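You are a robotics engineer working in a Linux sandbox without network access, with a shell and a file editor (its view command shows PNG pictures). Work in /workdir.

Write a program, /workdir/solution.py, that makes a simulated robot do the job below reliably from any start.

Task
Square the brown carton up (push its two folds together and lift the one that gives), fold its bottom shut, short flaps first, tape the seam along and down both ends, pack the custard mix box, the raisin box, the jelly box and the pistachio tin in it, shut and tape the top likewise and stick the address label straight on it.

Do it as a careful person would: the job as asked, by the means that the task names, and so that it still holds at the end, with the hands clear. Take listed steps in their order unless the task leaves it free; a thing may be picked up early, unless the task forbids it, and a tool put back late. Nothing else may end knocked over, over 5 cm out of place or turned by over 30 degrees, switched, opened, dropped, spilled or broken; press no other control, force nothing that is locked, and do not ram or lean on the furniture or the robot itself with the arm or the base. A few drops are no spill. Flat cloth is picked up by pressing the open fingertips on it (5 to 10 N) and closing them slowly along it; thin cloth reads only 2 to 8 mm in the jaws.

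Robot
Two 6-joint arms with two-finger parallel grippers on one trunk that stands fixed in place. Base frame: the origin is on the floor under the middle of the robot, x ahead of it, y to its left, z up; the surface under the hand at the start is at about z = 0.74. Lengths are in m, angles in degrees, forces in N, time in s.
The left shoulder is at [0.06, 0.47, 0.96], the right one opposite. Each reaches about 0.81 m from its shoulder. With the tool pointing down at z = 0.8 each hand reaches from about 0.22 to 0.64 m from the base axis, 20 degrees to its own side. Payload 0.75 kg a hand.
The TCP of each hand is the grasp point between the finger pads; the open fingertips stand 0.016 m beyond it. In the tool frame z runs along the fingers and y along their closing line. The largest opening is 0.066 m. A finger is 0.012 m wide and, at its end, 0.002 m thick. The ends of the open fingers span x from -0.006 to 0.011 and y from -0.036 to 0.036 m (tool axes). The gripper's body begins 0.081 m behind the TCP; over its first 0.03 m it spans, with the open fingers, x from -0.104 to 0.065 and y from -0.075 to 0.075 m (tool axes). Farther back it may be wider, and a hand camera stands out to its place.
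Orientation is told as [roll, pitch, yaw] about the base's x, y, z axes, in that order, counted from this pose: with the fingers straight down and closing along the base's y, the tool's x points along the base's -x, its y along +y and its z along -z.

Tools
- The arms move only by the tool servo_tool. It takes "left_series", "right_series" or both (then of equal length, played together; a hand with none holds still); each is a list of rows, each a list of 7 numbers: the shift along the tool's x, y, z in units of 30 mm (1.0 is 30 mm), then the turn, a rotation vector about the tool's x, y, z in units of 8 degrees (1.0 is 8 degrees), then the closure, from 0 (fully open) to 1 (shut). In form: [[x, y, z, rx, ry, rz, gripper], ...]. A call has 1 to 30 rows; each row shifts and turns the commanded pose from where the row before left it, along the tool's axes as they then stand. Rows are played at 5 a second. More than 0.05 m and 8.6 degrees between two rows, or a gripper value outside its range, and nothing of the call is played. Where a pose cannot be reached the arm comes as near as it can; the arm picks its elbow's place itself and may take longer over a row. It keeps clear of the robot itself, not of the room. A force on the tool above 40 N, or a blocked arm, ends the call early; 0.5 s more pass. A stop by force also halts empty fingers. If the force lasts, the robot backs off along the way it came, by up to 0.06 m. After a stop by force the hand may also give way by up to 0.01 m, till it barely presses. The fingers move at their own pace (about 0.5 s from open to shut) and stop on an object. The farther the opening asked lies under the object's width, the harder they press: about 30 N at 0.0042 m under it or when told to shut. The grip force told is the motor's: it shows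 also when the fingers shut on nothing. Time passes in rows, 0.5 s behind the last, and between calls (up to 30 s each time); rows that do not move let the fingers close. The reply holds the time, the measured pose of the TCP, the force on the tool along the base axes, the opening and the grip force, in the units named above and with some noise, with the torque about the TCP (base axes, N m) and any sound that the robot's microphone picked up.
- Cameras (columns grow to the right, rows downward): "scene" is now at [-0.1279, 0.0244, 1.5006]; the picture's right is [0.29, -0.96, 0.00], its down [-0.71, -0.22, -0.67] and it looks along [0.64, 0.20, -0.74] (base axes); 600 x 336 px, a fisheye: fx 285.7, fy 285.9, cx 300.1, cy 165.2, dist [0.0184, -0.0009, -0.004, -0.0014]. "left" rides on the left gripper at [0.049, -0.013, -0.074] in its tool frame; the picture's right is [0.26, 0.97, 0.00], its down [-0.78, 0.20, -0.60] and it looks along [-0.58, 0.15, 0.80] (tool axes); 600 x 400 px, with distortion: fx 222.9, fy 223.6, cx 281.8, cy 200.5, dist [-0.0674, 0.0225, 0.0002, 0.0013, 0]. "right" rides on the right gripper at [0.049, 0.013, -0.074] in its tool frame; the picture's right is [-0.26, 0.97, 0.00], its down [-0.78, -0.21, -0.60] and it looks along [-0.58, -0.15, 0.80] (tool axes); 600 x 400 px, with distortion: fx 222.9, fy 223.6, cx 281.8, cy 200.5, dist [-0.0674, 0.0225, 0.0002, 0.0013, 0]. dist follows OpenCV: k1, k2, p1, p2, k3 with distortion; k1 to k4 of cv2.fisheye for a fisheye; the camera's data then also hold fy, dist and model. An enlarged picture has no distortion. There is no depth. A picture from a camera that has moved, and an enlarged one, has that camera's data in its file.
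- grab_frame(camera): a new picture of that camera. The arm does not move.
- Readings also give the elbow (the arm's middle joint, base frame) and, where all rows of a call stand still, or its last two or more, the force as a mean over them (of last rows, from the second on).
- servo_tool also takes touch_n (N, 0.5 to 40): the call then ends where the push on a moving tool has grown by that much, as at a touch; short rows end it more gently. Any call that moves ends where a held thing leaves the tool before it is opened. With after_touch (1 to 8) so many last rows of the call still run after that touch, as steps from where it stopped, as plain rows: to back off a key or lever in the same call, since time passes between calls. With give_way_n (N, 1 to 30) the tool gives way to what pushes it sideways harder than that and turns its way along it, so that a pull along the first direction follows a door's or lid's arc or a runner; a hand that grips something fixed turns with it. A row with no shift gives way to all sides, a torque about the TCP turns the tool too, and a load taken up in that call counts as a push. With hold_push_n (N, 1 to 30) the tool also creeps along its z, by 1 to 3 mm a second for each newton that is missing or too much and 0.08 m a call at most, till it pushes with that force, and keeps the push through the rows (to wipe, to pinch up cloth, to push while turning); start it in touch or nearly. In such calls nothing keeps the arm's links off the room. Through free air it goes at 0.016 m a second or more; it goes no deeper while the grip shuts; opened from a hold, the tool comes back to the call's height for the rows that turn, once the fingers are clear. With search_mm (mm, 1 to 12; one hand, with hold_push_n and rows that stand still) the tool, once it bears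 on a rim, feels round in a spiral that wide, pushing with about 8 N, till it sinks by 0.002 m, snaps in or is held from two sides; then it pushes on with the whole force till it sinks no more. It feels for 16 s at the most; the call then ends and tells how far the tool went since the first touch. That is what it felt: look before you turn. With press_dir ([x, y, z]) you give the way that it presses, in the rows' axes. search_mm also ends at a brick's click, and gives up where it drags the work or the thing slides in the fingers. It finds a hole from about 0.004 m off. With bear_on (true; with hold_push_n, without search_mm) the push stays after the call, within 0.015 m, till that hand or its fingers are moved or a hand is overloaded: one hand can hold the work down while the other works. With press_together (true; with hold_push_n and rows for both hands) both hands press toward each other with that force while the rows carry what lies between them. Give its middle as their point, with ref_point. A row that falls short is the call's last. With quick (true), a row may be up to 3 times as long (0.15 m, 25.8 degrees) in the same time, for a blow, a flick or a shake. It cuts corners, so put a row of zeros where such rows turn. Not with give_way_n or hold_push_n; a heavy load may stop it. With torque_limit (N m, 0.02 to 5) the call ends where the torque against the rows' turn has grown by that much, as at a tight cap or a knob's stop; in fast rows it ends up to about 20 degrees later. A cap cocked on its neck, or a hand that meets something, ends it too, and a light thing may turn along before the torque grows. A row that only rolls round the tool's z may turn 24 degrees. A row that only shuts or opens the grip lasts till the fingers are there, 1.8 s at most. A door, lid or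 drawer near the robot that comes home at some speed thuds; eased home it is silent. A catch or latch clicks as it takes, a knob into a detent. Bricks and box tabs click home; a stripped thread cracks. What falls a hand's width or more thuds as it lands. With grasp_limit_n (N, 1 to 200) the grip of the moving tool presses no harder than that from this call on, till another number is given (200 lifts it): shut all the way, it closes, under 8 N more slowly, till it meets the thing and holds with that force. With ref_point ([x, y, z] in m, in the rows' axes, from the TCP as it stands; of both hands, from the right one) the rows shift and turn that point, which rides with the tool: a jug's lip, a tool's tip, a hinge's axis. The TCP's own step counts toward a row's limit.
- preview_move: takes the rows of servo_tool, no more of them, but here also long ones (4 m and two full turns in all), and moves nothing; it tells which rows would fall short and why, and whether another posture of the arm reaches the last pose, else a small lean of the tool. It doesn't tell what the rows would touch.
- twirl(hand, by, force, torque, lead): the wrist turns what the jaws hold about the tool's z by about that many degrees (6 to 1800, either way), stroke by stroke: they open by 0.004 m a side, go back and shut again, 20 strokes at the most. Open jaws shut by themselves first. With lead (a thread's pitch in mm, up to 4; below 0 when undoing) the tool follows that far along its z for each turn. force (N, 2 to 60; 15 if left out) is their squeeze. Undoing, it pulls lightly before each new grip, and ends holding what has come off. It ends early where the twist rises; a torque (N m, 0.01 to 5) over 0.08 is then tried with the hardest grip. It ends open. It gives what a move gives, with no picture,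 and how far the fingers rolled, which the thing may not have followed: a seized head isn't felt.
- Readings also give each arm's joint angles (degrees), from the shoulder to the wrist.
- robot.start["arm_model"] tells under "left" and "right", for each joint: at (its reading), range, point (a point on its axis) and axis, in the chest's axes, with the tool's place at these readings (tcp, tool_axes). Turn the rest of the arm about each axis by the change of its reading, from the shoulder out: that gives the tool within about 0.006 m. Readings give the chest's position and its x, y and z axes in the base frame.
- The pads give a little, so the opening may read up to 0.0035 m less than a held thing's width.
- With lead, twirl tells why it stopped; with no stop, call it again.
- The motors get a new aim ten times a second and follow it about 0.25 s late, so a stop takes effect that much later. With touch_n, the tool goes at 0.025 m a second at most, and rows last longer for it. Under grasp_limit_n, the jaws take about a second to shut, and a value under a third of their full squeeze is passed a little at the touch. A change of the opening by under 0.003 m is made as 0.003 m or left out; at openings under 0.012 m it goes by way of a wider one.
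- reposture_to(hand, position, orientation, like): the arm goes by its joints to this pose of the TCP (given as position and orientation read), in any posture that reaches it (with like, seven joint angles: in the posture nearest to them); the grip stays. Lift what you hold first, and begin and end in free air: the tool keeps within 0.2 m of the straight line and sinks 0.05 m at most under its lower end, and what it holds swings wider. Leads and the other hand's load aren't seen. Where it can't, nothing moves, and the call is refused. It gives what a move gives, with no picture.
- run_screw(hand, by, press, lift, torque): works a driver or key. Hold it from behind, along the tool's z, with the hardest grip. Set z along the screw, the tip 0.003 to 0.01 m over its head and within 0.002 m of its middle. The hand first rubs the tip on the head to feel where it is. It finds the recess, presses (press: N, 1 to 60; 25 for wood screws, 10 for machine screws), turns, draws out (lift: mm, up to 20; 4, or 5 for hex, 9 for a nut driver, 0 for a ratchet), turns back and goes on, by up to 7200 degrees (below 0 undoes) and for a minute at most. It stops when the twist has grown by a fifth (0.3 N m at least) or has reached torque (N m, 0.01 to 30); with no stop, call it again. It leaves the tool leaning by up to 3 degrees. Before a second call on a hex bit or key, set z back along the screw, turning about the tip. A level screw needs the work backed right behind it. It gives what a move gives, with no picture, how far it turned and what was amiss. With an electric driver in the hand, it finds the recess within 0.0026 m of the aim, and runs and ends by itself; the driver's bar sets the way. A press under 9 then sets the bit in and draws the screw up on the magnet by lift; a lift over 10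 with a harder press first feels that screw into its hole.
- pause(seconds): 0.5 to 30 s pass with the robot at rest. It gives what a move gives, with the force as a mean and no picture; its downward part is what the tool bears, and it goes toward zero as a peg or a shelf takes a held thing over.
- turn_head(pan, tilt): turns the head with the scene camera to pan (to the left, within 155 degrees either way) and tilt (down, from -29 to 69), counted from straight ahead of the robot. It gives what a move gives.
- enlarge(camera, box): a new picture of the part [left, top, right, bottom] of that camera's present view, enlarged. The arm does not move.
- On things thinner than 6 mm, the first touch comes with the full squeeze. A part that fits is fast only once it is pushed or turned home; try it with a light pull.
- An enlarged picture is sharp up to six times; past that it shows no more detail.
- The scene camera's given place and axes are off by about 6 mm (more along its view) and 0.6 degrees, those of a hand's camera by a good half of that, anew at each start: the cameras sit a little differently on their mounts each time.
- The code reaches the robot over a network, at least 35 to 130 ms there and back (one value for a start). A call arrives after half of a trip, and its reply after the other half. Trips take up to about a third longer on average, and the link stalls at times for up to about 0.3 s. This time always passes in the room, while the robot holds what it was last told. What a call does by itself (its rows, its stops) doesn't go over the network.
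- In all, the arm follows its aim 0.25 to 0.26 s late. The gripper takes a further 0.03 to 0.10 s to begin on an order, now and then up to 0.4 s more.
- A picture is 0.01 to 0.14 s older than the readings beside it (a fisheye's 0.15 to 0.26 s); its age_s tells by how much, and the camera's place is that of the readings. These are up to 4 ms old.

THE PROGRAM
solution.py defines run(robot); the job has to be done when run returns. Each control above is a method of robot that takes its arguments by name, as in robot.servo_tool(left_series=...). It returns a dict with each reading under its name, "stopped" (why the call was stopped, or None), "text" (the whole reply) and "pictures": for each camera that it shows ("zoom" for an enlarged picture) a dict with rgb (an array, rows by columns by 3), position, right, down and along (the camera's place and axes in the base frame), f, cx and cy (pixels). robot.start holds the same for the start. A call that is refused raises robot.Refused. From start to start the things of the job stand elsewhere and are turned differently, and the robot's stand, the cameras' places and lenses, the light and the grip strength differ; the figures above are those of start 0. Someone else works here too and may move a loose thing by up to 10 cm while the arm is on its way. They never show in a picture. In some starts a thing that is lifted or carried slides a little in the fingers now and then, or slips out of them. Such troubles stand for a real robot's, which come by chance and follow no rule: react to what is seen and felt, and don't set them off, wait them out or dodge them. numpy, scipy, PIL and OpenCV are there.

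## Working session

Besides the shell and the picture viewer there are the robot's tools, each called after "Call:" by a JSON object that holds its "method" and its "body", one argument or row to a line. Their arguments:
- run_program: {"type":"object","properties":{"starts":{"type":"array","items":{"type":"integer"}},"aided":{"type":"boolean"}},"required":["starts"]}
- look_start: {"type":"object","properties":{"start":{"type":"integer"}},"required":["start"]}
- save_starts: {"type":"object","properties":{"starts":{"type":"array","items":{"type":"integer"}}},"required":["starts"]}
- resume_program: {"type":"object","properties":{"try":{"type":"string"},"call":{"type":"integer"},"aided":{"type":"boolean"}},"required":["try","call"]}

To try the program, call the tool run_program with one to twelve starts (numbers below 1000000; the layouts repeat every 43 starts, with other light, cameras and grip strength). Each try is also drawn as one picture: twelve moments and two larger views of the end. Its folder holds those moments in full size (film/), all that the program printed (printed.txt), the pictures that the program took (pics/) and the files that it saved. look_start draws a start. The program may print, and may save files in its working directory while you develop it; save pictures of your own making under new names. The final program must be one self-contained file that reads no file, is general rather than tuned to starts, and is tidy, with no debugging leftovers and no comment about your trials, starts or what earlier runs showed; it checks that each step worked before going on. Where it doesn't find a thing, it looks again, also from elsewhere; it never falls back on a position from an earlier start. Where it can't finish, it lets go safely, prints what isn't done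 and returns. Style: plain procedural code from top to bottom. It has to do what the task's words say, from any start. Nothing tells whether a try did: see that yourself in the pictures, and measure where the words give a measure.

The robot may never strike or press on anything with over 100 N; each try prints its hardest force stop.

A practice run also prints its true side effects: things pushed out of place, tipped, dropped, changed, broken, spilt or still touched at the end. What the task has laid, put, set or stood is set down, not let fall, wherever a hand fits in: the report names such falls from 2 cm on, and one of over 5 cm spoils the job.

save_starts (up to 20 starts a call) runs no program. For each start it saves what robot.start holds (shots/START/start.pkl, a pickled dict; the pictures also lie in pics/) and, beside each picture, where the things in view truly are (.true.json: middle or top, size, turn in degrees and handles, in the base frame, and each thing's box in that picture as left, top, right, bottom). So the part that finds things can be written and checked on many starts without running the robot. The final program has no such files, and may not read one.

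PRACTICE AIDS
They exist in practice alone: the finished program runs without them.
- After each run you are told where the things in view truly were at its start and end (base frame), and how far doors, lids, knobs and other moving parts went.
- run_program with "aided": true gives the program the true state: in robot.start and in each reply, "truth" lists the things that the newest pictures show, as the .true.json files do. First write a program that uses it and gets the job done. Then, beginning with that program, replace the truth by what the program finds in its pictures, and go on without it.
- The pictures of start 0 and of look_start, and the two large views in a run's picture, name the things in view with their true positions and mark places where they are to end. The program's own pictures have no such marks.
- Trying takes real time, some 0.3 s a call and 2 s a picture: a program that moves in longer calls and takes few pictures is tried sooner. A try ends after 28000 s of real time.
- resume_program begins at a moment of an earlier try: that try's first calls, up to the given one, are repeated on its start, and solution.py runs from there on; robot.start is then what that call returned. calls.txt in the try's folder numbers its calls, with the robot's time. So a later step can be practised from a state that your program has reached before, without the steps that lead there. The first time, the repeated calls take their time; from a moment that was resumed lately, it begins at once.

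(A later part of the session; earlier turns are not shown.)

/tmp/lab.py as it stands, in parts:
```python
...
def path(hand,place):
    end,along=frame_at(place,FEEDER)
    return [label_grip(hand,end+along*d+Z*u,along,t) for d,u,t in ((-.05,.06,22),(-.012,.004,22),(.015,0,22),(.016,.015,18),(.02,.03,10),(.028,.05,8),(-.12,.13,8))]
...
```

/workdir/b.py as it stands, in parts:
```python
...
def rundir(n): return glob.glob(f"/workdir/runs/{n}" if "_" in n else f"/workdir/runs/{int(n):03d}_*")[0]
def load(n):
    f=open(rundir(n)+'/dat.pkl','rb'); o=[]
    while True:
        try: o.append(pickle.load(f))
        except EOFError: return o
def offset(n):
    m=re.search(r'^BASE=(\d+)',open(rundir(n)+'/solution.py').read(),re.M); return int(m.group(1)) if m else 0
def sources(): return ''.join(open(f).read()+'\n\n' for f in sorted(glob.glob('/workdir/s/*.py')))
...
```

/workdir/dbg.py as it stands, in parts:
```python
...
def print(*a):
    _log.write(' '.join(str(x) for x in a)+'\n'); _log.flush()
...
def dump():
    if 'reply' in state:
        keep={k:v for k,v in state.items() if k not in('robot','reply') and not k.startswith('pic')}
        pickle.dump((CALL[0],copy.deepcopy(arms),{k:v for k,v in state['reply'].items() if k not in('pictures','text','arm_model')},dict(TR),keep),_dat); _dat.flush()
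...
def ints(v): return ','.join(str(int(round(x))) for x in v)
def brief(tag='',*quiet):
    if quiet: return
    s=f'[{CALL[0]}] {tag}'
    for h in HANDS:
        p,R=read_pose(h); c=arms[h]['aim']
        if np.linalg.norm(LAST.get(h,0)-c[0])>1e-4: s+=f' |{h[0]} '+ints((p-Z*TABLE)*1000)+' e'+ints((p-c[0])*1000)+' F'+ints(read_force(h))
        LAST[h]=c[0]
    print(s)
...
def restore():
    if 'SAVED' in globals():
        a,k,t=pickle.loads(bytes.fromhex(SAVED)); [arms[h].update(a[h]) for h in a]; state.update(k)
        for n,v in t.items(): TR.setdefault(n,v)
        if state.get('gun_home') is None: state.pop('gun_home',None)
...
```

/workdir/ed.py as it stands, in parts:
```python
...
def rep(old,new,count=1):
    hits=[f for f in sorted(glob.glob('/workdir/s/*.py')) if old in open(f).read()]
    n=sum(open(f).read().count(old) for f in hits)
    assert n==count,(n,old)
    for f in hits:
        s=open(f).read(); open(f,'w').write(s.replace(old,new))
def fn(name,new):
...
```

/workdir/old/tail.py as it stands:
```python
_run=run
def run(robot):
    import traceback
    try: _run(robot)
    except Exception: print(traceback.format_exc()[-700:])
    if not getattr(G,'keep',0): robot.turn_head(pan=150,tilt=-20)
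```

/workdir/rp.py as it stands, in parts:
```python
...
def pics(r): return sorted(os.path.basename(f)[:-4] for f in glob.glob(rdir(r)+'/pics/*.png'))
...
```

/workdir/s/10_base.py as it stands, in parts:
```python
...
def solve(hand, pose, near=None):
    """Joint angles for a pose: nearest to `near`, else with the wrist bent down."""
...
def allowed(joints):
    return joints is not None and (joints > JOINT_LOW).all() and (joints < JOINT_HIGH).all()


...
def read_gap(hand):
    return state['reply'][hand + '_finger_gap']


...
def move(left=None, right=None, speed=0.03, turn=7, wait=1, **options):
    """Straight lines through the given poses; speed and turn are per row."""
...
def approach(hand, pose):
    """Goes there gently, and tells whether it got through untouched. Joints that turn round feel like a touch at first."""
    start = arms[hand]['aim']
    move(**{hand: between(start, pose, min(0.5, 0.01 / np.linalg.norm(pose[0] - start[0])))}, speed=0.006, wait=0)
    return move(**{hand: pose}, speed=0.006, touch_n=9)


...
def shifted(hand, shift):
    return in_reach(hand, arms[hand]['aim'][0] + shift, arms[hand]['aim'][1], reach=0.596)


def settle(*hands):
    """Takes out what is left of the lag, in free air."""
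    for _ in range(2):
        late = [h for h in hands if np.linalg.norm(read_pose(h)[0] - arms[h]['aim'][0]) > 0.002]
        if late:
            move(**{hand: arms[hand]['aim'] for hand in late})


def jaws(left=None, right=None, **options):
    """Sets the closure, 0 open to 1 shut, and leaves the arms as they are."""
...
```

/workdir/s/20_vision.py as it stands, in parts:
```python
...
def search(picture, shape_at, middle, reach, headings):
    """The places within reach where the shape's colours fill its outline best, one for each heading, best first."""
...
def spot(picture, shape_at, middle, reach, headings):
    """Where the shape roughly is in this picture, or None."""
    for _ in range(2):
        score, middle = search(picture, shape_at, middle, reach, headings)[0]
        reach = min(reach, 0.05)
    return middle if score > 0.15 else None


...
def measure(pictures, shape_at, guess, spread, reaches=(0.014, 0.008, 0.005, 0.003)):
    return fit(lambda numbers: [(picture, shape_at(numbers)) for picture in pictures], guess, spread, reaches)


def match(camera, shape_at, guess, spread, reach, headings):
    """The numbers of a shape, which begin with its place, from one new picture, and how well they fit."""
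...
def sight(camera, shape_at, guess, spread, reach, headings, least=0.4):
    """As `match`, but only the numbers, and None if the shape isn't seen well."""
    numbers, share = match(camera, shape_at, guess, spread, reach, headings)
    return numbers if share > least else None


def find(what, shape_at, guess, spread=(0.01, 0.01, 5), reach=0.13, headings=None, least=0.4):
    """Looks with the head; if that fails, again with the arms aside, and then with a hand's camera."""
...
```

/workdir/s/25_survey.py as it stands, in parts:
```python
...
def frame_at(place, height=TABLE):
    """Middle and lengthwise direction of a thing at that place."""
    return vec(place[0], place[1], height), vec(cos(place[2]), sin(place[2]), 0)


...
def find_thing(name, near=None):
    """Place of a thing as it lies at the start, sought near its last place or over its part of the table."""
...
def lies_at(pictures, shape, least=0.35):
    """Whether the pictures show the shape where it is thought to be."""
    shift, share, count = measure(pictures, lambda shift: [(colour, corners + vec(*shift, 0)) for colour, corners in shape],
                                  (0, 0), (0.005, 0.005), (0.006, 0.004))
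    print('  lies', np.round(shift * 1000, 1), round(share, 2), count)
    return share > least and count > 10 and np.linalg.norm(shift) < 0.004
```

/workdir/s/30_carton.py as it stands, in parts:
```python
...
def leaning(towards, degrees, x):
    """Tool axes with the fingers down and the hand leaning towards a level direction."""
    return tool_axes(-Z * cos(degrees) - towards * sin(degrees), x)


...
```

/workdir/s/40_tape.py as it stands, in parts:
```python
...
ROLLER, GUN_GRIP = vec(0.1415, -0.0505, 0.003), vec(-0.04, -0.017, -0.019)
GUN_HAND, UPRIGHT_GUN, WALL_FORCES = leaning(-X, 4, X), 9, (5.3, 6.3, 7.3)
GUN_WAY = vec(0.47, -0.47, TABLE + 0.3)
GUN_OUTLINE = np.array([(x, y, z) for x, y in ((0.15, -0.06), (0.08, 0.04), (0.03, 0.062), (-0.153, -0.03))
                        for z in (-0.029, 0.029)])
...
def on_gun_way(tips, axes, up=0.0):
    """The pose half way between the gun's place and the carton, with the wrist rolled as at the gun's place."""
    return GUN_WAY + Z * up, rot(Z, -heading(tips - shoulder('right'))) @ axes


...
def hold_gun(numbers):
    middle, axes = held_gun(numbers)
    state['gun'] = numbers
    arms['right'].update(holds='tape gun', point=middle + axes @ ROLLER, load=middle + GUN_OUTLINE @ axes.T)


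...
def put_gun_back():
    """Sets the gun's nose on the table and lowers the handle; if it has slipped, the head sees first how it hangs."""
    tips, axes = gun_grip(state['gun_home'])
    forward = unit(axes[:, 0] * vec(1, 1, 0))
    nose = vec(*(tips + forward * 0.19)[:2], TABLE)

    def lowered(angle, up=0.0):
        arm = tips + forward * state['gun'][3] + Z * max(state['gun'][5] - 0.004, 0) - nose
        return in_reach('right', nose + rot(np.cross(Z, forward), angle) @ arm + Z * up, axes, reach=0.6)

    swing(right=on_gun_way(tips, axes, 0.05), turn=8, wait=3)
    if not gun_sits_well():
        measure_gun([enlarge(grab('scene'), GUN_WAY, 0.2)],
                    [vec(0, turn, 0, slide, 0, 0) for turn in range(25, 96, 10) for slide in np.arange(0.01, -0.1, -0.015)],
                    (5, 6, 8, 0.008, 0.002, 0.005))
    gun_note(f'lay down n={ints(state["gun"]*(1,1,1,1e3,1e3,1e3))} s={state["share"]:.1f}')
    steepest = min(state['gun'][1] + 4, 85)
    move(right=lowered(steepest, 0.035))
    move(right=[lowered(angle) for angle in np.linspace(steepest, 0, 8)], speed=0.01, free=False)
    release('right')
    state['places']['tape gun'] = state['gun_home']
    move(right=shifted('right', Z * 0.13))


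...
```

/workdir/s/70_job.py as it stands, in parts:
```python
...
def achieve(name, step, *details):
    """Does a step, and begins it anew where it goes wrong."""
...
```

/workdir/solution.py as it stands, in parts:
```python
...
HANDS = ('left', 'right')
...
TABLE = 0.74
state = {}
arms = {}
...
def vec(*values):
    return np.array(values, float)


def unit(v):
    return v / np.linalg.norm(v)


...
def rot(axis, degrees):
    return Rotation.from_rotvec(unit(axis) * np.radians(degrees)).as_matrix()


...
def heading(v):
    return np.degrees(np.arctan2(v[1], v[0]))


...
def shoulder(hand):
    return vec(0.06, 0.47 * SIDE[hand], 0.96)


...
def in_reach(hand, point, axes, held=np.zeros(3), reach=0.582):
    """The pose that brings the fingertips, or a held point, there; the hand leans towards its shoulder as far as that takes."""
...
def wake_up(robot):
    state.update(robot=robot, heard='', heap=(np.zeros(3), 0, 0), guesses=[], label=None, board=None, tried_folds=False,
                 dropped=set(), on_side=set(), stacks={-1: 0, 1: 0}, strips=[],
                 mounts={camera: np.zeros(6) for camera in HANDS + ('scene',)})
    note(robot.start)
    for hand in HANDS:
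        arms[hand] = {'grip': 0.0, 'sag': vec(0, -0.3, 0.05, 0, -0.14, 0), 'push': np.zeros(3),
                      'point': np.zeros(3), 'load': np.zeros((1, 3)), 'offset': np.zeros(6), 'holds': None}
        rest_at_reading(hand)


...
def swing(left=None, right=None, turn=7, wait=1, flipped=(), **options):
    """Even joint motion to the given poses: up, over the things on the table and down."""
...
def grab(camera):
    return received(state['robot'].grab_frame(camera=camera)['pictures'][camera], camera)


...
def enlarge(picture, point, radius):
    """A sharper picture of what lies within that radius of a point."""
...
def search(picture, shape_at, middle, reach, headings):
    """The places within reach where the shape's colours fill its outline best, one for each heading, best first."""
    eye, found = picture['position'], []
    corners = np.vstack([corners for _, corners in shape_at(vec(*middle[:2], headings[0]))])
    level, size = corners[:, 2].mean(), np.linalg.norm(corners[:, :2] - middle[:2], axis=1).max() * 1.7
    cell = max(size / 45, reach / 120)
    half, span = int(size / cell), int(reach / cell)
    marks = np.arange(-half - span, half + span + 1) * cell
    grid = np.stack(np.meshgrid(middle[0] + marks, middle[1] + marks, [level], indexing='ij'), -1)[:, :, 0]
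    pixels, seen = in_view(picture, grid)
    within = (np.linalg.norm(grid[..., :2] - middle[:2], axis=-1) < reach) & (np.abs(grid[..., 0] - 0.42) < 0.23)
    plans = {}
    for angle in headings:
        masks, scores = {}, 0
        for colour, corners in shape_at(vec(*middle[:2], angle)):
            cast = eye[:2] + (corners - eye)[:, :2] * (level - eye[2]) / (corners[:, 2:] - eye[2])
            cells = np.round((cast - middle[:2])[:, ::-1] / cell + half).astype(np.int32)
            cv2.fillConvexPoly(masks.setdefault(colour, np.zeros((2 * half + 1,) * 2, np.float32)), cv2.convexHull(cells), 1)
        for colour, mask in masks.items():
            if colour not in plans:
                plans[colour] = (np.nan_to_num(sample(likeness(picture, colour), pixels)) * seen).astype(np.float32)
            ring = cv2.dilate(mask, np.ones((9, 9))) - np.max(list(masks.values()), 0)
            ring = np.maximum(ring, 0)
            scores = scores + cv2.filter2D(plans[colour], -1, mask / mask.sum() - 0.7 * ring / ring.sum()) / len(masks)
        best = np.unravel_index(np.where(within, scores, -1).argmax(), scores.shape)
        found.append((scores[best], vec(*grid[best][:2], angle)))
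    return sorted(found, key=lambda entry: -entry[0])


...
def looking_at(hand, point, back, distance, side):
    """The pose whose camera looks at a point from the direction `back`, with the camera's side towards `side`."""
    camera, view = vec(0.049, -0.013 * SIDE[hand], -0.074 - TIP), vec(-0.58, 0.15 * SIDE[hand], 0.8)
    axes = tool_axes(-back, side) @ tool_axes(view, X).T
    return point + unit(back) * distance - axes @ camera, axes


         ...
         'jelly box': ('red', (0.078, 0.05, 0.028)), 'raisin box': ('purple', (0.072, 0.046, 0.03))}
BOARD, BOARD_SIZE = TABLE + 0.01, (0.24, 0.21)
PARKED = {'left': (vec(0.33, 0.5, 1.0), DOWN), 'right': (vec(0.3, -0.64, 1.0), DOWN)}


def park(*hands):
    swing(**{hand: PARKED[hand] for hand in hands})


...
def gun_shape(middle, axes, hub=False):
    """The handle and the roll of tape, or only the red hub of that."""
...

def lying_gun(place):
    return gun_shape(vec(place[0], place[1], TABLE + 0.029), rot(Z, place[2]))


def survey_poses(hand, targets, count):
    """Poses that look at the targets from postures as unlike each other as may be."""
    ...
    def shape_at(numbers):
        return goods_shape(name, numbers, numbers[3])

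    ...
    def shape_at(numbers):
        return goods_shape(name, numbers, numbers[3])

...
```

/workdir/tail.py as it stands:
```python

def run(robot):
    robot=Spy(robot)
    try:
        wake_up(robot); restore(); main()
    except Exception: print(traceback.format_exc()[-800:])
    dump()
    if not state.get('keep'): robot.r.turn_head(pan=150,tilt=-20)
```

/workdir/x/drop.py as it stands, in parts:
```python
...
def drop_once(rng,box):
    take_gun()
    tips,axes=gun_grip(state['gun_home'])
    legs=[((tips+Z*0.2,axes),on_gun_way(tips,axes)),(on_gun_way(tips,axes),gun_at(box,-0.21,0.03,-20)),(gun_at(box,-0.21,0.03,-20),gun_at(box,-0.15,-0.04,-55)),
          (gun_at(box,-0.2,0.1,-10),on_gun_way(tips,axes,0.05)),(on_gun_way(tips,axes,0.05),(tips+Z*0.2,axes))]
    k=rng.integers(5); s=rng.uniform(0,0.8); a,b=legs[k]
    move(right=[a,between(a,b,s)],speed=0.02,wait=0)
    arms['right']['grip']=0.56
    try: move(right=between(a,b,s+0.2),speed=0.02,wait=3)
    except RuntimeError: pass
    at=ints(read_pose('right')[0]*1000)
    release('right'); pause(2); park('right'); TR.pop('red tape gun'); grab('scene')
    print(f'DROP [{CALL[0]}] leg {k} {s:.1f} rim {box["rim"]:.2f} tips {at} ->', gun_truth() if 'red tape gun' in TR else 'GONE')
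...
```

View /workdir/v/m.png

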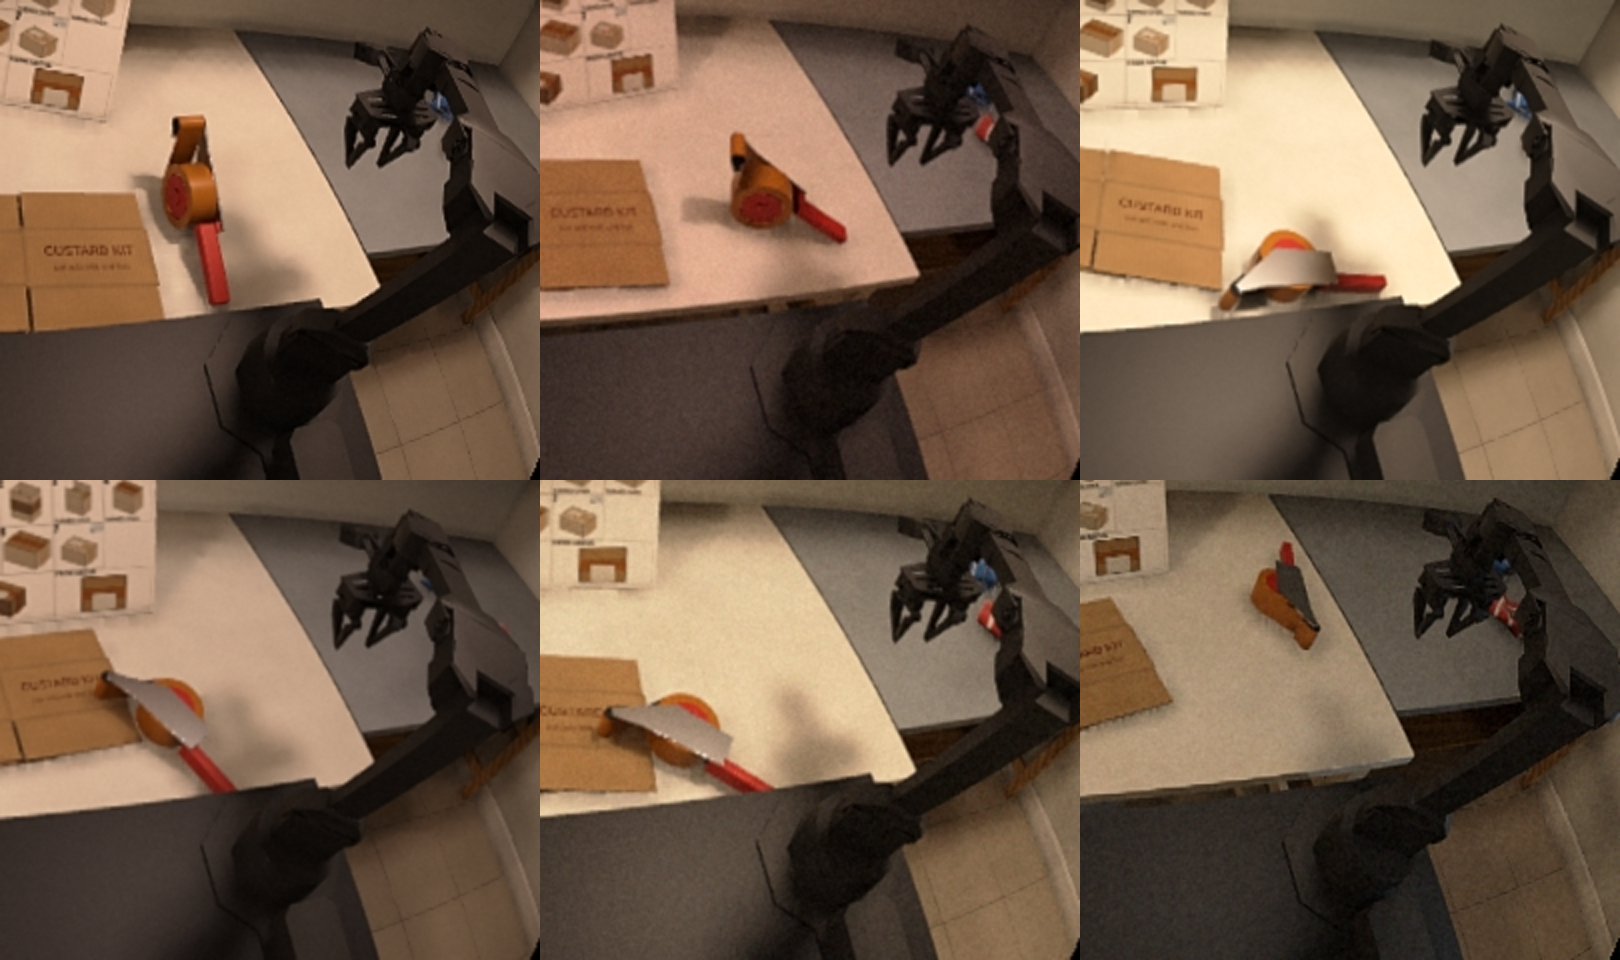

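```bash
cd /workdir && grep -n "def leaning" -A8 s/30_carton.py; grep -n "def find_carton" -A32 s/30_carton.py; grep -n "def expect" -A8 s/30_carton.py; grep -n "def find_again" -A22 s/30_carton.py; python3 - <<'E'
import glob,json
o=[]
for f in sorted(glob.glob('shots/*/*scene*.true.json')+glob.glob('shots/*/pics/*scene*.true.json')):
    d=json.load(open(f)); d=d if isinstance(d,list) else d.get('things',d)
    for t in d:
        if t['name']=='red tape gun': o.append((f.split('/')[1],[round(v,2) for v in t['centre'][:2]],t['yaw'],[round(v,2) for v in t['handles'][0][:2]]))
print(o[:14],len(o))
E
cat ed.py; cat dry.py | head -40
```

```text
60:def leaning(towards, degrees, x):
61-    """Tool axes with the fingers down and the hand leaning towards a level direction."""
62-    return tool_axes(-Z * cos(degrees) - towards * sin(degrees), x)
63-
64-
65-def find_flat(near):
66-    """Place of the flat carton, with its heading pointing away from the printed wall."""
67-    place = find_thing('carton', near)
68-    picture = close_up(grab('scene'), flat_shape(place))
26:def find_carton(*guesses):
27-    """The carton, as the best fitting guess of (place, rim, flaps, lying); `flaps` is empty when it is shut."""
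28-    def model(place, rim, flaps, lying):
29-        return (lambda numbers: carton_shape(numbers, rim + SHUT * (len(flaps) == 0), lying), vec(*place, 0, *flaps),
30-                [0.01, 0.01, 5, 10 if lying and rim == BOTTOM_UP else 3] + [10] * len(flaps))
31-
32-    best = guesses[0]
33-    if len(guesses) > 1:
34-        best = max(guesses, key=lambda guess: match('scene', *model(*guess), 0.13, guess[0][2] + TURNS)[1])
35-    (shape_at, guess, spread), (_, rim, flaps, lying) = model(*best), best
36-    numbers = find('carton', shape_at, guess, spread, least=0.58)
37-    centre, along = frame_at(numbers)
38-    state['heap'] = (centre, 0.2, 0.16) if lying else (centre, 0.17, rim + FLAP * bool(len(flaps)))
39-    state['guesses'] = [(numbers[:3], rim, numbers[4:], lying)]
40-    state['box'] = {'centre': centre, 'along': along, 'rim': rim, 'place': numbers[:3], 'shear': numbers[3],
41-                    'flaps': numbers[4:], 'open': (numbers[6:] < 45).any(), 'lying': lying, 'shape': shape_at(numbers)}
42-    return state['box']
43-
44-
45-def expect(place, rim, flaps=(0, 0, 0, 0), lying=False):
46-    """Notes how the next deed should leave the carton."""
47-    state['guesses'].append((place, rim, flaps, lying))
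48-
49-
50-def find_again():
51-    """The carton, as it was last seen or as it is expected."""
52-    return find_carton(*state['guesses'])
53-
54-
55-def check_unmoved(what, shape):
56-    if not lies_at([close_up(grab('scene'), shape)], shape):
57-        raise RuntimeError(f'the {what} is no longer where it was')
58-
45:def expect(place, rim, flaps=(0, 0, 0, 0), lying=False):
46-    """Notes how the next deed should leave the carton."""
47-    state['guesses'].append((place, rim, flaps, lying))
48-
49-
50-def find_again():
51-    """The carton, as it was last seen or as it is expected."""
52-    return find_carton(*state['guesses'])
53-
50:def find_again():
51-    """The carton, as it was last seen or as it is expected."""
52-    return find_carton(*state['guesses'])
53-
54-
55-def check_unmoved(what, shape):
56-    if not lies_at([close_up(grab('scene'), shape)], shape):
57-        raise RuntimeError(f'the {what} is no longer where it was')
58-
59-
60-def leaning(towards, degrees, x):
61-    """Tool axes with the fingers down and the hand leaning towards a level direction."""
62-    return tool_axes(-Z * cos(degrees) - towards * sin(degrees), x)
63-
64-
65-def find_flat(near):
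66-    """Place of the flat carton, with its heading pointing away from the printed wall."""
67-    place = find_thing('carton', near)
68-    picture = close_up(grab('scene'), flat_shape(place))
69-    middle, along = frame_at(place, TABLE + 0.008)
70-    u, v = np.meshgrid(np.arange(0.05, 0.15, 0.001), np.arange(-0.035, 0.035, 0.001))
71-    walls = [sample(picture['value'], project(picture, middle + side * along * u[..., None] + np.cross(along, Z) * v[..., None]))
72-             for side in (-1, 1)]
[] 0
import glob
def rep(old,new,count=1):
    hits=[f for f in sorted(glob.glob('/workdir/s/*.py')) if old in open(f).read()]
    n=sum(open(f).read().count(old) for f in hits)
    assert n==count,(n,old)
    for f in hits:
        s=open(f).read(); open(f,'w').write(s.replace(old,new))
def fn(name,new):
    import re
    for f in sorted(glob.glob('/workdir/s/*.py')):
        s=open(f).read(); m=re.search(r'^def '+name+r'\(.*?(?=^\S|\Z)',s,re.S|re.M)
        if m:
            m=re.search(r'^def '+name+r'\([^\n]*\n(?:(?:[ \t][^\n]*)?\n)*',s,re.M)
            tail='\n\n' if m.end()<len(s) else ''
            open(f,'w').write(s[:m.start()]+(new.strip('\n')+'\n'+tail if new.strip() else '')+s[m.end():]); return
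    raise KeyError(name)
"""dry.py [truthRUN N]: run solution.py on an ideal robot from /tmp/from.pkl or start 19"""
import sys,os,pickle,builtins,traceback,json,glob,numpy as np
import b as B
if os.path.exists('/tmp/from.pkl'): d=pickle.load(open('/tmp/from.pkl','rb')); st,tr=d[2],dict(d[3]); sent={h:d[1][h]['sent'] for h in d[1]}
else:
    st=pickle.load(open('/workdir/shots/19/start.pkl','rb')); tr={t['name']:t for t in json.load(open('/workdir/shots/19/pics/000_scene.true.json'))['things']}; sent=None
if len(sys.argv)>2: tr.update([x for x in B.load(sys.argv[1]) if x[0]<=int(sys.argv[2])][-1][3])
src=open('/workdir/solution.py').read().replace("open('log.txt','w')","open('/tmp/dry.log','w')").replace("open('dat.pkl','wb')","open('/dev/null','wb')")
L={'DRY':1}; exec(src,L); globals().update({k:L[k] for k in 'vec solve chain Rotation HANDS rot X Y Z DOWN TIP'.split()})
L['JOINT_LAG']*=0
BOX={'rail':((-.022,-.075,-.141),(.022,.075,-.097)),'mount':((-.106,-.025,-.166),(0,.025,-.097)),'cam':((0,-.012,-.116),(.066,.012,-.086)),'motor':((-.03,-.03,-.246),(.03,.03,-.141)),'fing':((-.02,-.04,-.097),(.02,.04,-.056))}
GR={n:np.stack(np.meshgrid(*[np.linspace(x,y,max(2,int((y-x)/.02)+1)) for x,y in zip(a,b)]),-1).reshape(-1,3) for n,(a,b) in BOX.items()}
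A=np.radians(np.arange(0,360,20)); GUN=np.array([(x,y,z) for z in(-.029,0,.029) for x,y in [(-.105+.055*np.cos(a),.058+.055*np.sin(a)) for a in A]+[(.012*np.cos(a),.012*np.sin(a)) for a in A[::3]]+[(-x,.033+d) for x in np.arange(.16,.3,.02) for d in(-.012,.012)]+[(-x,-.012+x*.19) for x in np.arange(.02,.16,.02)]])
GR['tip']=np.array([(0,0,-z) for z in(0,.02,.04)])
def cloud(h,q):
    (p,R),_,pt=chain(h,q); P=[];N=[]
    for n,g in GR.items():
        g=g+(vec(0,-.013 if h=='left' else .013,0) if n=='cam' else 0); P.append(p+g@R.T); N+=[n]*len(g)
    for k in np.linspace(0,1,8):
        for o in np.vstack([np.eye(3),-np.eye(3)])*.03: P.append([pt[2]+(pt[3]-pt[2])*k+o]); N.append('arm')
    if h=='right' and L['arms'][h]['point'].any():
        m,A=L['held_gun'](L['state']['gun']); g=m+(GUN+L['ROLLER'])@A.T; P.append(p+g@R.T); N+=['gun']*len(g)
    return np.vstack(P),N
class Mock:
    Refused=KeyError
    def __init__(s):
        s.r=dict(st); s.r['truth']=list(tr.values()); s.r['stopped']=None; s.r['text']=''; s.r['heard']='rip rip snap'; s.start=dict(s.r); s.n=0
        s.q={h:np.delete(st[h+'_joint angles'],2) for h in HANDS}
        s.P={h:(vec(*st[h+'_position']),Rotation.from_euler('xyz',st[h+'_orientation'],degrees=True).as_matrix()@DOWN) for h in HANDS}
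        if sent: s.P={h:(p-R[:,2]*TIP,R) for h,(p,R) in sent.items()}
    def out(s):
        s.n+=1
        for h in HANDS:
            s.r[h+'_position']=list(s.P[h][0]); s.r[h+'_orientation']=list(Rotation.from_matrix(s.P[h][1]@DOWN).as_euler('xyz',degrees=True)); s.r[h+'_joint angles']=list(np.insert(s.q[h],2,0)); s.r[h+'_force']=[0,0,0]
            s.r[h+'_finger_gap']=L.get('GAP',.004) if L['arms'][h]['grip']>.9 else .066
        pic=dict(rgb=np.zeros((336,600,3),np.uint8),position=vec(-.13,0,1.5),right=-Y,down=vec(-.8,0,-.6),along=vec(.6,0,-.8),f=285,cx=300,cy=165)
        return {**s.r,'pictures':{k:pic for k in('scene','left','right','zoom')}}
    def servo_tool(s,left_series=None,right_series=None,**kw):
        S={h:x for h,x in(('left',left_series),('right',right_series)) if x}; gap=(9,);low={h:(9,) for h in HANDS}; w={h:999 for h in HANDS}; jump=0; plat=''; near=(9,)
        for i in range(len(next(iter(S.values())))):
```

```bash
cd /workdir && cp -r s s_113 && cat > mb.py <<'E'
#!/usr/bin/env python3
"""mb.py EXPERIMENT RUN:CALL ...: one build for several resume points"""
import sys,pickle,os,b
src=b.sources()+open('dbg.py').read()
for f in sys.argv[1].split(','): src+=open('x/'+f+'.py').read()
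S=[]
for a in sys.argv[2:]:
    run,call=a.split(':'); call=int(call); d=[x for x in b.load(run) if x[0]<=call][-1]; base=b.offset(run)+call
    S.append((list(d[2]['right_joint angles'])+list(d[2]['left_joint angles'])+[d[2]['time_s']/10],pickle.dumps((d[1],d[4],d[3])).hex()))
    print('resume',os.path.basename(b.rundir(run)),base)
src+=f'\nSAVEDS={S!r}\n'
src+=open('tail.py').read().replace("wake_up(robot); restore()","s=robot.start; key=vec(*s['right_joint angles'],*s['left_joint angles'],s['time_s']/10); globals()['SAVED']=min(SAVEDS,key=lambda e:np.abs(e[0]-key).sum())[1]; wake_up(robot); restore()")
compile(src,'s','exec'); open('solution.py','w').write(src)
E
chmod +x mb.py
cat > /tmp/e.py <<'E'
from ed import *
fn('lying_gun','''
def lying_gun(place):
    height, pitch, roll = GUN_SIDES[state['gun_side']]
    return gun_shape(vec(place[0], place[1], TABLE + height), rot(Z, place[2]) @ rot(Y, pitch) @ rot(X, roll))
''')
rep("BOARD, BOARD_SIZE = TABLE + 0.01, (0.24, 0.21)\n","BOARD, BOARD_SIZE = TABLE + 0.01, (0.24, 0.21)\nGUN_SIDES = {'plate': (0.029, 0, 0), 'hub': (0.027, -4, 180), 'back': (0.049, -22, -90)}    # Height, pitch and roll.\n")
rep("dropped=set(), on_side=set(), ","dropped=set(), on_side=set(), gun_side='plate', ")
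rep("""    within = (np.linalg.norm(grid[..., :2] - middle[:2], axis=-1) < reach) & (np.abs(grid[..., 0] - 0.42) < 0.23)
""","""    farthest = 0.8 if shape_at(vec(*middle[:2], 0))[0][0] == 'orange' else 0.65    # The printed sheet shows cartons and labels.
    within = (np.linalg.norm(grid[..., :2] - middle[:2], axis=-1) < reach) & (grid[..., 0] > 0.19) & (grid[..., 0] < farthest)
""")
E
PYTHONPATH=.:$PYTHONPATH python3 /tmp/e.py
cat > x/g1.py <<'E'
def gun_truth():
    t=TR['red tape gun']; d=vec(*t['centre'])-vec(*t['handles'][0])
    return f"c={ints(vec(*t['centre'])*1000)} yaw={t['yaw']} tilt={t['tilt']} hd={heading(d):.0f} hz={t['handles'][0][2]}"
def main():
    for h in HANDS: arms[h].update(holds=None, point=np.zeros(3), load=np.zeros((1, 3)))
    park('right')
    whole=grab('scene'); print(gun_truth()); c=vec(*TR['red tape gun']['centre'])
    zoom=enlarge(whole,c,0.2)
    view=in_reach('right',*looking_at('right', c, unit(shoulder('right') - c + Z * 0.9), 0.36, c - shoulder('right')))
    swing(right=view,wait=3); hand=grab('right')
    pickle.dump((whole,zoom,hand,TR['red tape gun']),open('pics.pkl','wb'))
    state['keep']=True
E
./mb.py g1 114_start0:72 114_start3:70 114_start11:90 114_start8:110 114_start5:72 114_start16:74 114_start8:91 110_start61:186; sed -n 176,192p runs/110_start61/calls.txt | cut -c1-150
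```

```text
resume 114_start0 72
resume 114_start3 70
resume 114_start11 90
resume 114_start8 110
resume 114_start5 72
resume 114_start16 74
resume 114_start8 91
resume 110_start61 186
176 325.2 s servo_tool
177 326.8 s servo_tool
178 329.4 s servo_tool
179 330.7 s servo_tool
180 333.8 s servo_tool
181 334.6 s servo_tool
182 335.5 s servo_tool
183 336.5 s servo_tool
184 338.3 s servo_tool
185 339.3 s servo_tool
186 340.1 s servo_tool
187 341.2 s servo_tool
188 343.0 s servo_tool
189 344.0 s servo_tool
190 350.6 s servo_tool
191 351.5 s reposture_to
192 352.3 s reposture_to
```

```bash
cd /workdir && ./mb.py g1 114_start0:72 114_start3:70 114_start11:90 114_start8:110 114_start5:72 114_start16:74 114_start8:91 110_start61:192
```

```text
resume 114_start0 72
resume 114_start3 70
resume 114_start11 90
resume 114_start8 110
resume 114_start5 72
resume 114_start16 74
resume 114_start8 91
resume 110_start61 192
```

Call:
{"method": "resume_program", "body": {
  "try": "114_start0",
  "call": 72,
  "aided": true
}}

```text
start 0: the program ran to its end; ended at 163 s after 5 calls; force stops 0; side effects: none; picture: runs/115_start0/film.png
truly, at the start (base frame, m): custard mix box middle [0.314, 0.103, 0.771], turned -85.0 degrees; brown carton inside top [0.299, -0.126, 0.818], turned -94.0 degrees; raisin box middle [0.425, 0.102, 0.765], turned -85.0 degrees; jelly box middle [0.421, 0.222, 0.764], turned -1.0 degrees; pistachio tin middle [0.31, 0.228, 0.771], turned -88.0 degrees; address label middle [0.557, 0.116, 0.815], turned -94.0 degrees; brown carton left wall middle [0.348, -0.099, 0.748], turned to 2.0 degrees (shut 90.0, open 0.0); brown carton left bottom flap middle [0.26, -0.093, 0.748], turned to 0.0 degrees (shut 90.0, open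 0.0); brown carton front bottom flap middle [0.255, -0.123, 0.742], turned to 0.0 degrees (shut 90.0, open 0.0); brown carton left top flap middle [0.435, -0.105, 0.748], turned to 0.0 degrees (shut 90.0, open 0.0); goods board middle [0.373, 0.16, 0.745], turned -88.0 degrees; brown carton front top flap middle [0.437, -0.135, 0.742], turned to 0.0 degrees (shut 90.0, open 0.0); label feeder middle [0.583, 0.114, 0.777], turned -94.0 degrees; brown carton back wall middle [0.336, -0.279, 0.751], turned to 178.0 degrees (shut 90.0, open 0.0); brown carton back bottom flap middle [0.244, -0.272, 0.751], turned to 0.0 degrees (shut 90.0, open 0.0); brown carton back top flap middle [0.427, -0.285, 0.751], turned to 0.0 degrees (shut 90.0, open 0.0)
truly, at the end (base frame, m): custard mix box middle [0.314, 0.103, 0.771], turned -85.0 degrees; brown carton inside top [0.299, -0.126, 0.818], turned -94.0 degrees; raisin box middle [0.425, 0.102, 0.765], turned -85.0 degrees; jelly box middle [0.421, 0.222, 0.764], turned -1.0 degrees; pistachio tin middle [0.31, 0.228, 0.771], turned -88.0 degrees; address label middle [0.557, 0.116, 0.815], turned -94.0 degrees; red tape gun middle [0.378, -0.467, 0.789], turned 3.0 degrees; brown carton right wall middle [0.334, -0.309, 0.744], turned to 2.0 degrees (shut 90.0, open 0.0); brown carton right bottom flap middle [0.246, -0.303, 0.744], turned to -0.0 degrees (shut 90.0, open 0.0); brown carton back wall middle [0.336, -0.279, 0.751], turned to 178.0 degrees (shut 90.0, open 0.0); brown carton back bottom flap middle [0.244, -0.272, 0.751], turned to 0.0 degrees (shut 90.0, open 0.0); brown carton back top flap middle [0.427, -0.285, 0.751], turned to 0.0 degrees (shut 90.0, open 0.0); goods board middle [0.373, 0.16,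 0.745], turned -88.0 degrees
truly, parts that move: brown carton left wall turns from 90 (shut) to 0 (open) degrees: 2 at the start, 2 to 2 on the way, 2 at the end; brown carton left bottom flap turns from 90 (shut) to 0 (open) degrees: 0 at the start, 0 to 0 on the way, 0 at the end; brown carton front bottom flap turns from 90 (shut) to 0 (open) degrees: 0 at the start, 0 to 0 on the way, 0 at the end; brown carton left top flap turns from 90 (shut) to 0 (open) degrees: 0 at the start, 0 to 0 on the way, 0 at the end; brown carton front top flap turns from 90 (shut) to 0 (open) degrees: 0 at the start, 0 to 0 on the way, 0 at the end; brown carton back wall turns from 90 (shut) to 0 (open) degrees: 178 at the start, 178 to 178 on the way, 178 at the end; brown carton back bottom flap turns from 90 (shut) to 0 (open) degrees: 0 at the start, 0 to 0 on the way, 0 at the end; brown carton back top flap turns from 90 (shut) to 0 (open) degrees: 0 at the start, 0 to 0 on the way, 0 at the end
```

```bash
cd /workdir; cat > /tmp/t1.py <<'E'
import sys,pickle,glob,json,cv2,numpy as np
sys.path.insert(0,'/workdir'); import b
exec(b.sources())
def seen(*a): pass
whole,zoom,hand,t=pickle.load(open('/workdir/runs/115_start0/pics.pkl','rb'))
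print(t)
for side in GUN_SIDES:
    state['gun_side']=side
    sc=search(whole,lying_gun,vec(.45,-.52,0),0.35,range(0,360,10))[0]
    p=spot(whole,lying_gun,vec(.45,-.52,0),0.35,range(0,360,10))
    print(side,round(sc[0],2),p,[ (np.round(r[0],3),round(r[1],2),r[2]) for r in (measure(P,lying_gun,p,(.01,.01,5)) for P in ([zoom],[hand]))])
cv2.imwrite('/workdir/v/m.png',np.hstack([cv2.resize(zoom['rgb'],(400,400)),hand['rgb']])[...,::-1])
E
python3 /tmp/t1.py
```

```text
{'name': 'red tape gun', 'centre': [0.378, -0.467, 0.789], 'size': [0.307, 0.125, 0.058], 'yaw': 3.0, 'tilt': 90, 'foot_top_z': [0.676, 0.903], 'handles': [[0.285, -0.473, 0.772]]}
plate 0.65 [  0.39147304  -0.47317843 350.        ] [(array([  0.391,  -0.476, 350.932]), 0.23, 32), (array([  0.385,  -0.472, 351.531]), 0.25, 32)]
hub 0.63 [ 0.39124801 -0.4964992   0.        ] [(array([ 0.399, -0.505, -2.045]), 0.13, 18), (array([ 0.383, -0.491,  2.6  ]), 0.26, 36)]
back 0.7 [ 0.38664267 -0.47392194  0.        ] [(array([ 0.379, -0.47 ,  3.517]), 0.76, 55), (array([ 0.379, -0.469,  2.861]), 0.9, 119)]
```

View /workdir/v/m.png

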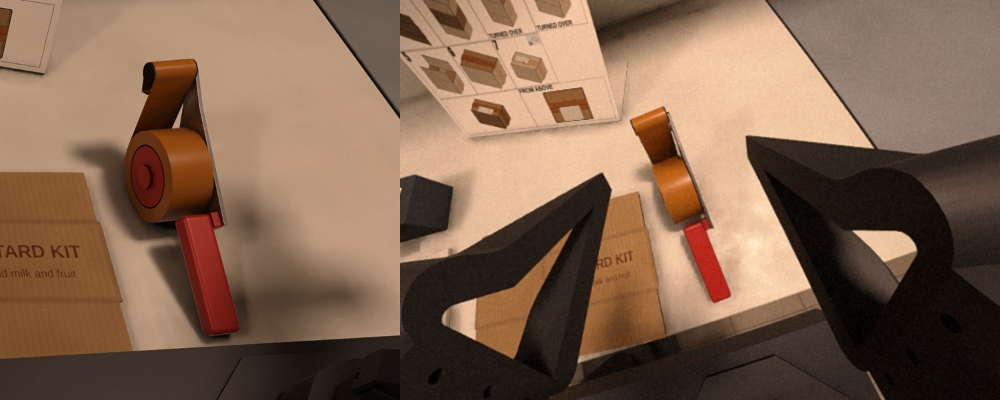

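```bash
cd /workdir && cat > /tmp/e.py <<'E'
from ed import *
rep("GUN_WAY = vec(0.47, -0.47, TABLE + 0.3)\n","GUN_WAY, GUN_SPOT = vec(0.47, -0.47, TABLE + 0.3), vec(0.45, -0.55, TABLE)\n")
fn('gun_grip','''
def gun_grip(place, side='plate'):
    """The hand at the handle's neck; on a gun that lies on its hub, at the handle's end and the other way round."""
    offset, turn = (vec(-0.122, 0.017, -0.023), 180) if side == 'hub' else (GUN_GRIP, 0)
    tips = vec(place[0], place[1], TABLE + 0.029) + rot(Z, place[2]) @ offset
    for skew in (0, 3, -3, 6, -6, 9, -9, 12, -12):
        hand = rot(Z, place[2] + turn + skew) @ GUN_HAND
        postures = [solve('right', (tips + Z * up, hand)) for up in (0, 0.1, 0.2)]
        if all(allowed(q) and abs(q[5] - postures[0][5]) < 90 and abs(q[5]) < 167 for q in postures):
            return tips, hand
    raise RuntimeError('the tape gun lies out of reach')
''')
fn('take_gun','''
def grip_gun(place):
    """Takes the handle in a light grip and raises it a little. Gives the pose in which it was gripped."""
    arms['right']['grip'] = 0.0
    for _ in range(6):
        tips, axes = gun_grip(place, state['gun_side'])
        swing(right=(tips + Z * 0.11, axes), wait=3)
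        near = sight('right', lying_gun, place, (0.01, 0.01, 5), 0.06, place[2] + np.arange(-30, 31, 6))
        if near is None:
            park('right')
            place = find_thing('tape gun', place)
            continue
        place, before = near, tips
        tips, axes = gun_grip(place, state['gun_side'])
        if np.linalg.norm(tips - before) > 0.02 or abs(solve('right', (tips, axes))[5] - arms['right']['joints'][5]) > 30:
            continue
        move(right=(tips + Z * 0.05, axes), speed=0.015)
        settle('right')
        if lies_at([grab('right')], lying_gun(place)) and approach('right', (tips, axes)):
            jaws(right=1, grasp_limit_n=14)
            brief(f'gun {read_gap("right")} {state["reply"]["right_finger_force"]}')
            if 0.016 < read_gap('right') < 0.028:
                state.setdefault('gun_home', place)
                hold_gun(vec(0, 80, 0, -0.07, 0, 0.015) if state['gun_side'] == 'hub' else vec(0, 47, 0, 0, 0, 0))
                move(right=(tips + Z * 0.02, axes), speed=0.005)
                return tips, axes
            jaws(right=0)
        move(right=shifted('right', Z * 0.08), speed=0.015)
    raise RuntimeError('the tape gun cannot be picked up')


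def take_gun():
    """Lifts the gun in a light grip, so that its nose sinks till the handle lies against the hand."""
    tips, axes = grip_gun(state['places'].pop('tape gun'))
    move(right=(tips + Z * 0.155, axes), speed=0.015)
    jaws(right=1, grasp_limit_n=200)
    brief(f'gun {read_gap("right")} {state["reply"]["right_finger_force"]}')
    move(right=[(tips + Z * 0.2, axes), on_gun_way(tips, axes)], speed=0.02)
''')
rep("""    state['places']['tape gun'] = state['gun_home']
    move(right=shifted('right', Z * 0.13))
""","""    state['places']['tape gun'], state['gun_side'] = state['gun_home'], 'plate'
    move(right=shifted('right', Z * 0.13))


def find_fallen_gun():
    \"\"\"Notes on which side the gun lies, and gives its place.\"\"\"
    def fits(side):
        state['gun_side'] = side
        return match('scene', lying_gun, GUN_SPOT, (0.01, 0.01, 5), 0.35, headings)[1]

    headings = range(0, 360, 10)
    state['gun_side'] = max(GUN_SIDES, key=fits)
    return find('tape gun', lying_gun, GUN_SPOT, reach=0.35, headings=headings)


def stroke(start, end, force):
    \"\"\"Leads the right hand's shut fingertips along a line, while they press down with that force.\"\"\"
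    def tips(point, up=0.0):
        return in_reach('right', point + Z * up, leaning(unit(X - Y), 22, -X))

    arms['right']['grip'] = 1.0
    swing(right=tips(start, 0.09))
    approach('right', tips(start, 0.008))
    for point in (start, end):
        move(right=tips(point), speed=0.008, free=False, push={'right': -Z * force})
    move(right=tips(end, 0.1), speed=0.015)


def restore_gun():
    \"\"\"Brings a gun that has slipped out back to its place: topples it, drags it clear and turns it over, as needed.\"\"\"
    for _ in range(8):
        if 'tape gun' in state['places']:
            return
        park('right')
        place = find_fallen_gun()
        print('FALLEN', CALL[0], state['gun_side'], np.round(place, 3), gun_truth())
        (middle, along), hub = frame_at(place), lying_gun(place)[0][1].mean(0)
        astray, across = GUN_SPOT - middle + along * 0.04, np.cross(along, Z)
        if state['gun_side'] == 'back':
            way = across * np.sign(astray @ across + 0.06)
            stroke(hub + Z * 0.033 - way * 0.055, hub + Z * 0.033 + way * 0.05, 0)
        elif np.linalg.norm(astray) > 0.08:
            stroke(hub + Z * 0.027, hub + Z * 0.027 + astray, 11)
        elif state['gun_side'] == 'hub':
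            axes = grip_gun(place)[1] @ rot(Y, -25)    # Leaning so, the hand will swing the hanging gun past the plumb line.
            move(right=in_reach('right', middle + Z * 0.32, axes), speed=0.015)
            jaws(right=1, grasp_limit_n=200)
            print('   hangs', gun_truth())
            put_gun_back()
        else:
            state['places']['tape gun'] = place
            take_gun()
            put_gun_back()
    raise RuntimeError('the tape gun cannot be brought back')
""")
E
PYTHONPATH=.:$PYTHONPATH python3 /tmp/e.py
cat >> dbg.py <<'E'
def gun_truth():
    if 'red tape gun' not in TR: return 'unseen'
    t=TR['red tape gun']; d=vec(*t['centre'])-vec(*t['handles'][0])
    return f"c={ints(vec(*t['centre'])*1000)} yaw={t['yaw']} tilt={t['tilt']} hd={heading(d):.0f} hz={t['handles'][0][2]}"
E
cat > x/g2.py <<'E'
def main():
    for h in HANDS: arms[h].update(holds=None, point=np.zeros(3), load=np.zeros((1, 3)))
    state['places'].pop('tape gun',None); state.setdefault('gun_side','plate')
    print(achieve('restore',restore_gun)); park('right'); grab('scene'); print('END',gun_truth(),state['gun_home'])
E
./mb.py g2 114_start0:72 114_start3:70 114_start11:90 114_start8:110 114_start5:72 114_start16:74 114_start8:91 110_start61:192
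```

```text
resume 114_start0 72
resume 114_start3 70
resume 114_start11 90
resume 114_start8 110
resume 114_start5 72
resume 114_start16 74
resume 114_start8 91
resume 110_start61 192
```

Call:
{"method": "resume_program", "body": {
  "try": "114_start0",
  "call": 72,
  "aided": true
}}

```text
start 0: the program ran to its end; ended at 310 s after 121 calls; force stops 0; side effects: none; picture: runs/116_start0/film.png
truly, at the start (base frame, m): custard mix box middle [0.314, 0.103, 0.771], turned -85.0 degrees; brown carton inside top [0.299, -0.126, 0.818], turned -94.0 degrees; raisin box middle [0.425, 0.102, 0.765], turned -85.0 degrees; jelly box middle [0.421, 0.222, 0.764], turned -1.0 degrees; pistachio tin middle [0.31, 0.228, 0.771], turned -88.0 degrees; address label middle [0.557, 0.116, 0.815], turned -94.0 degrees; brown carton left wall middle [0.348, -0.099, 0.748], turned to 2.0 degrees (shut 90.0, open 0.0); brown carton left bottom flap middle [0.26, -0.093, 0.748], turned to 0.0 degrees (shut 90.0, open 0.0); brown carton front bottom flap middle [0.255, -0.123, 0.742], turned to 0.0 degrees (shut 90.0, open 0.0); brown carton left top flap middle [0.435, -0.105, 0.748], turned to 0.0 degrees (shut 90.0, open 0.0); goods board middle [0.373, 0.16, 0.745], turned -88.0 degrees; brown carton front top flap middle [0.437, -0.135, 0.742], turned to 0.0 degrees (shut 90.0, open 0.0); label feeder middle [0.583, 0.114, 0.777], turned -94.0 degrees; brown carton back wall middle [0.336, -0.279, 0.751], turned to 178.0 degrees (shut 90.0, open 0.0); brown carton back bottom flap middle [0.244, -0.272, 0.751], turned to 0.0 degrees (shut 90.0, open 0.0); brown carton back top flap middle [0.427, -0.285, 0.751], turned to 0.0 degrees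 (shut 90.0, open 0.0)
truly, at the end (base frame, m): custard mix box middle [0.314, 0.103, 0.771], turned -85.0 degrees; raisin box middle [0.425, 0.102, 0.765], turned -85.0 degrees; jelly box middle [0.421, 0.222, 0.764], turned -1.0 degrees; pistachio tin middle [0.31, 0.228, 0.771], turned -88.0 degrees; red tape gun middle [0.421, -0.656, 0.789], turned -9.0 degrees; brown carton right top flap middle [0.421, -0.315, 0.744], turned to -0.0 degrees (shut 90.0, open 0.0); brown carton back top flap middle [0.427, -0.285, 0.751], turned to 0.0 degrees (shut 90.0, open 0.0); brown carton right wall middle [0.334, -0.309, 0.744], turned to 2.0 degrees (shut 90.0, open 0.0); brown carton back wall middle [0.336, -0.279, 0.751], turned to 178.0 degrees (shut 90.0, open 0.0); goods board middle [0.373, 0.16, 0.745], turned -88.0 degrees
truly, parts that move: brown carton left wall turns from 90 (shut) to 0 (open) degrees: 2 at the start, 2 to 2 on the way, 2 at the end; brown carton left bottom flap turns from 90 (shut) to 0 (open) degrees: 0 at the start, 0 to 0 on the way, 0 at the end; brown carton front bottom flap turns from 90 (shut) to 0 (open) degrees: 0 at the start, 0 to 0 on the way, 0 at the end; brown carton left top flap turns from 90 (shut) to 0 (open) degrees: 0 at the start, 0 to 0 on the way, 0 at the end; brown carton front top flap turns from 90 (shut) to 0 (open) degrees: 0 at the start, 0 to 0 on the way, 0 at the end; brown carton back wall turns from 90 (shut) to 0 (open) degrees: 178 at the start, 178 to 178 on the way, 178 at the end; brown carton back bottom flap turns from 90 (shut) to 0 (open) degrees: 0 at the start, 0 to 0 on the way, 0 at the end; brown carton back top flap turns from 90 (shut) to 0 (open) degrees: 0 at the start, 0 to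 0 on the way, 0 at the end
```

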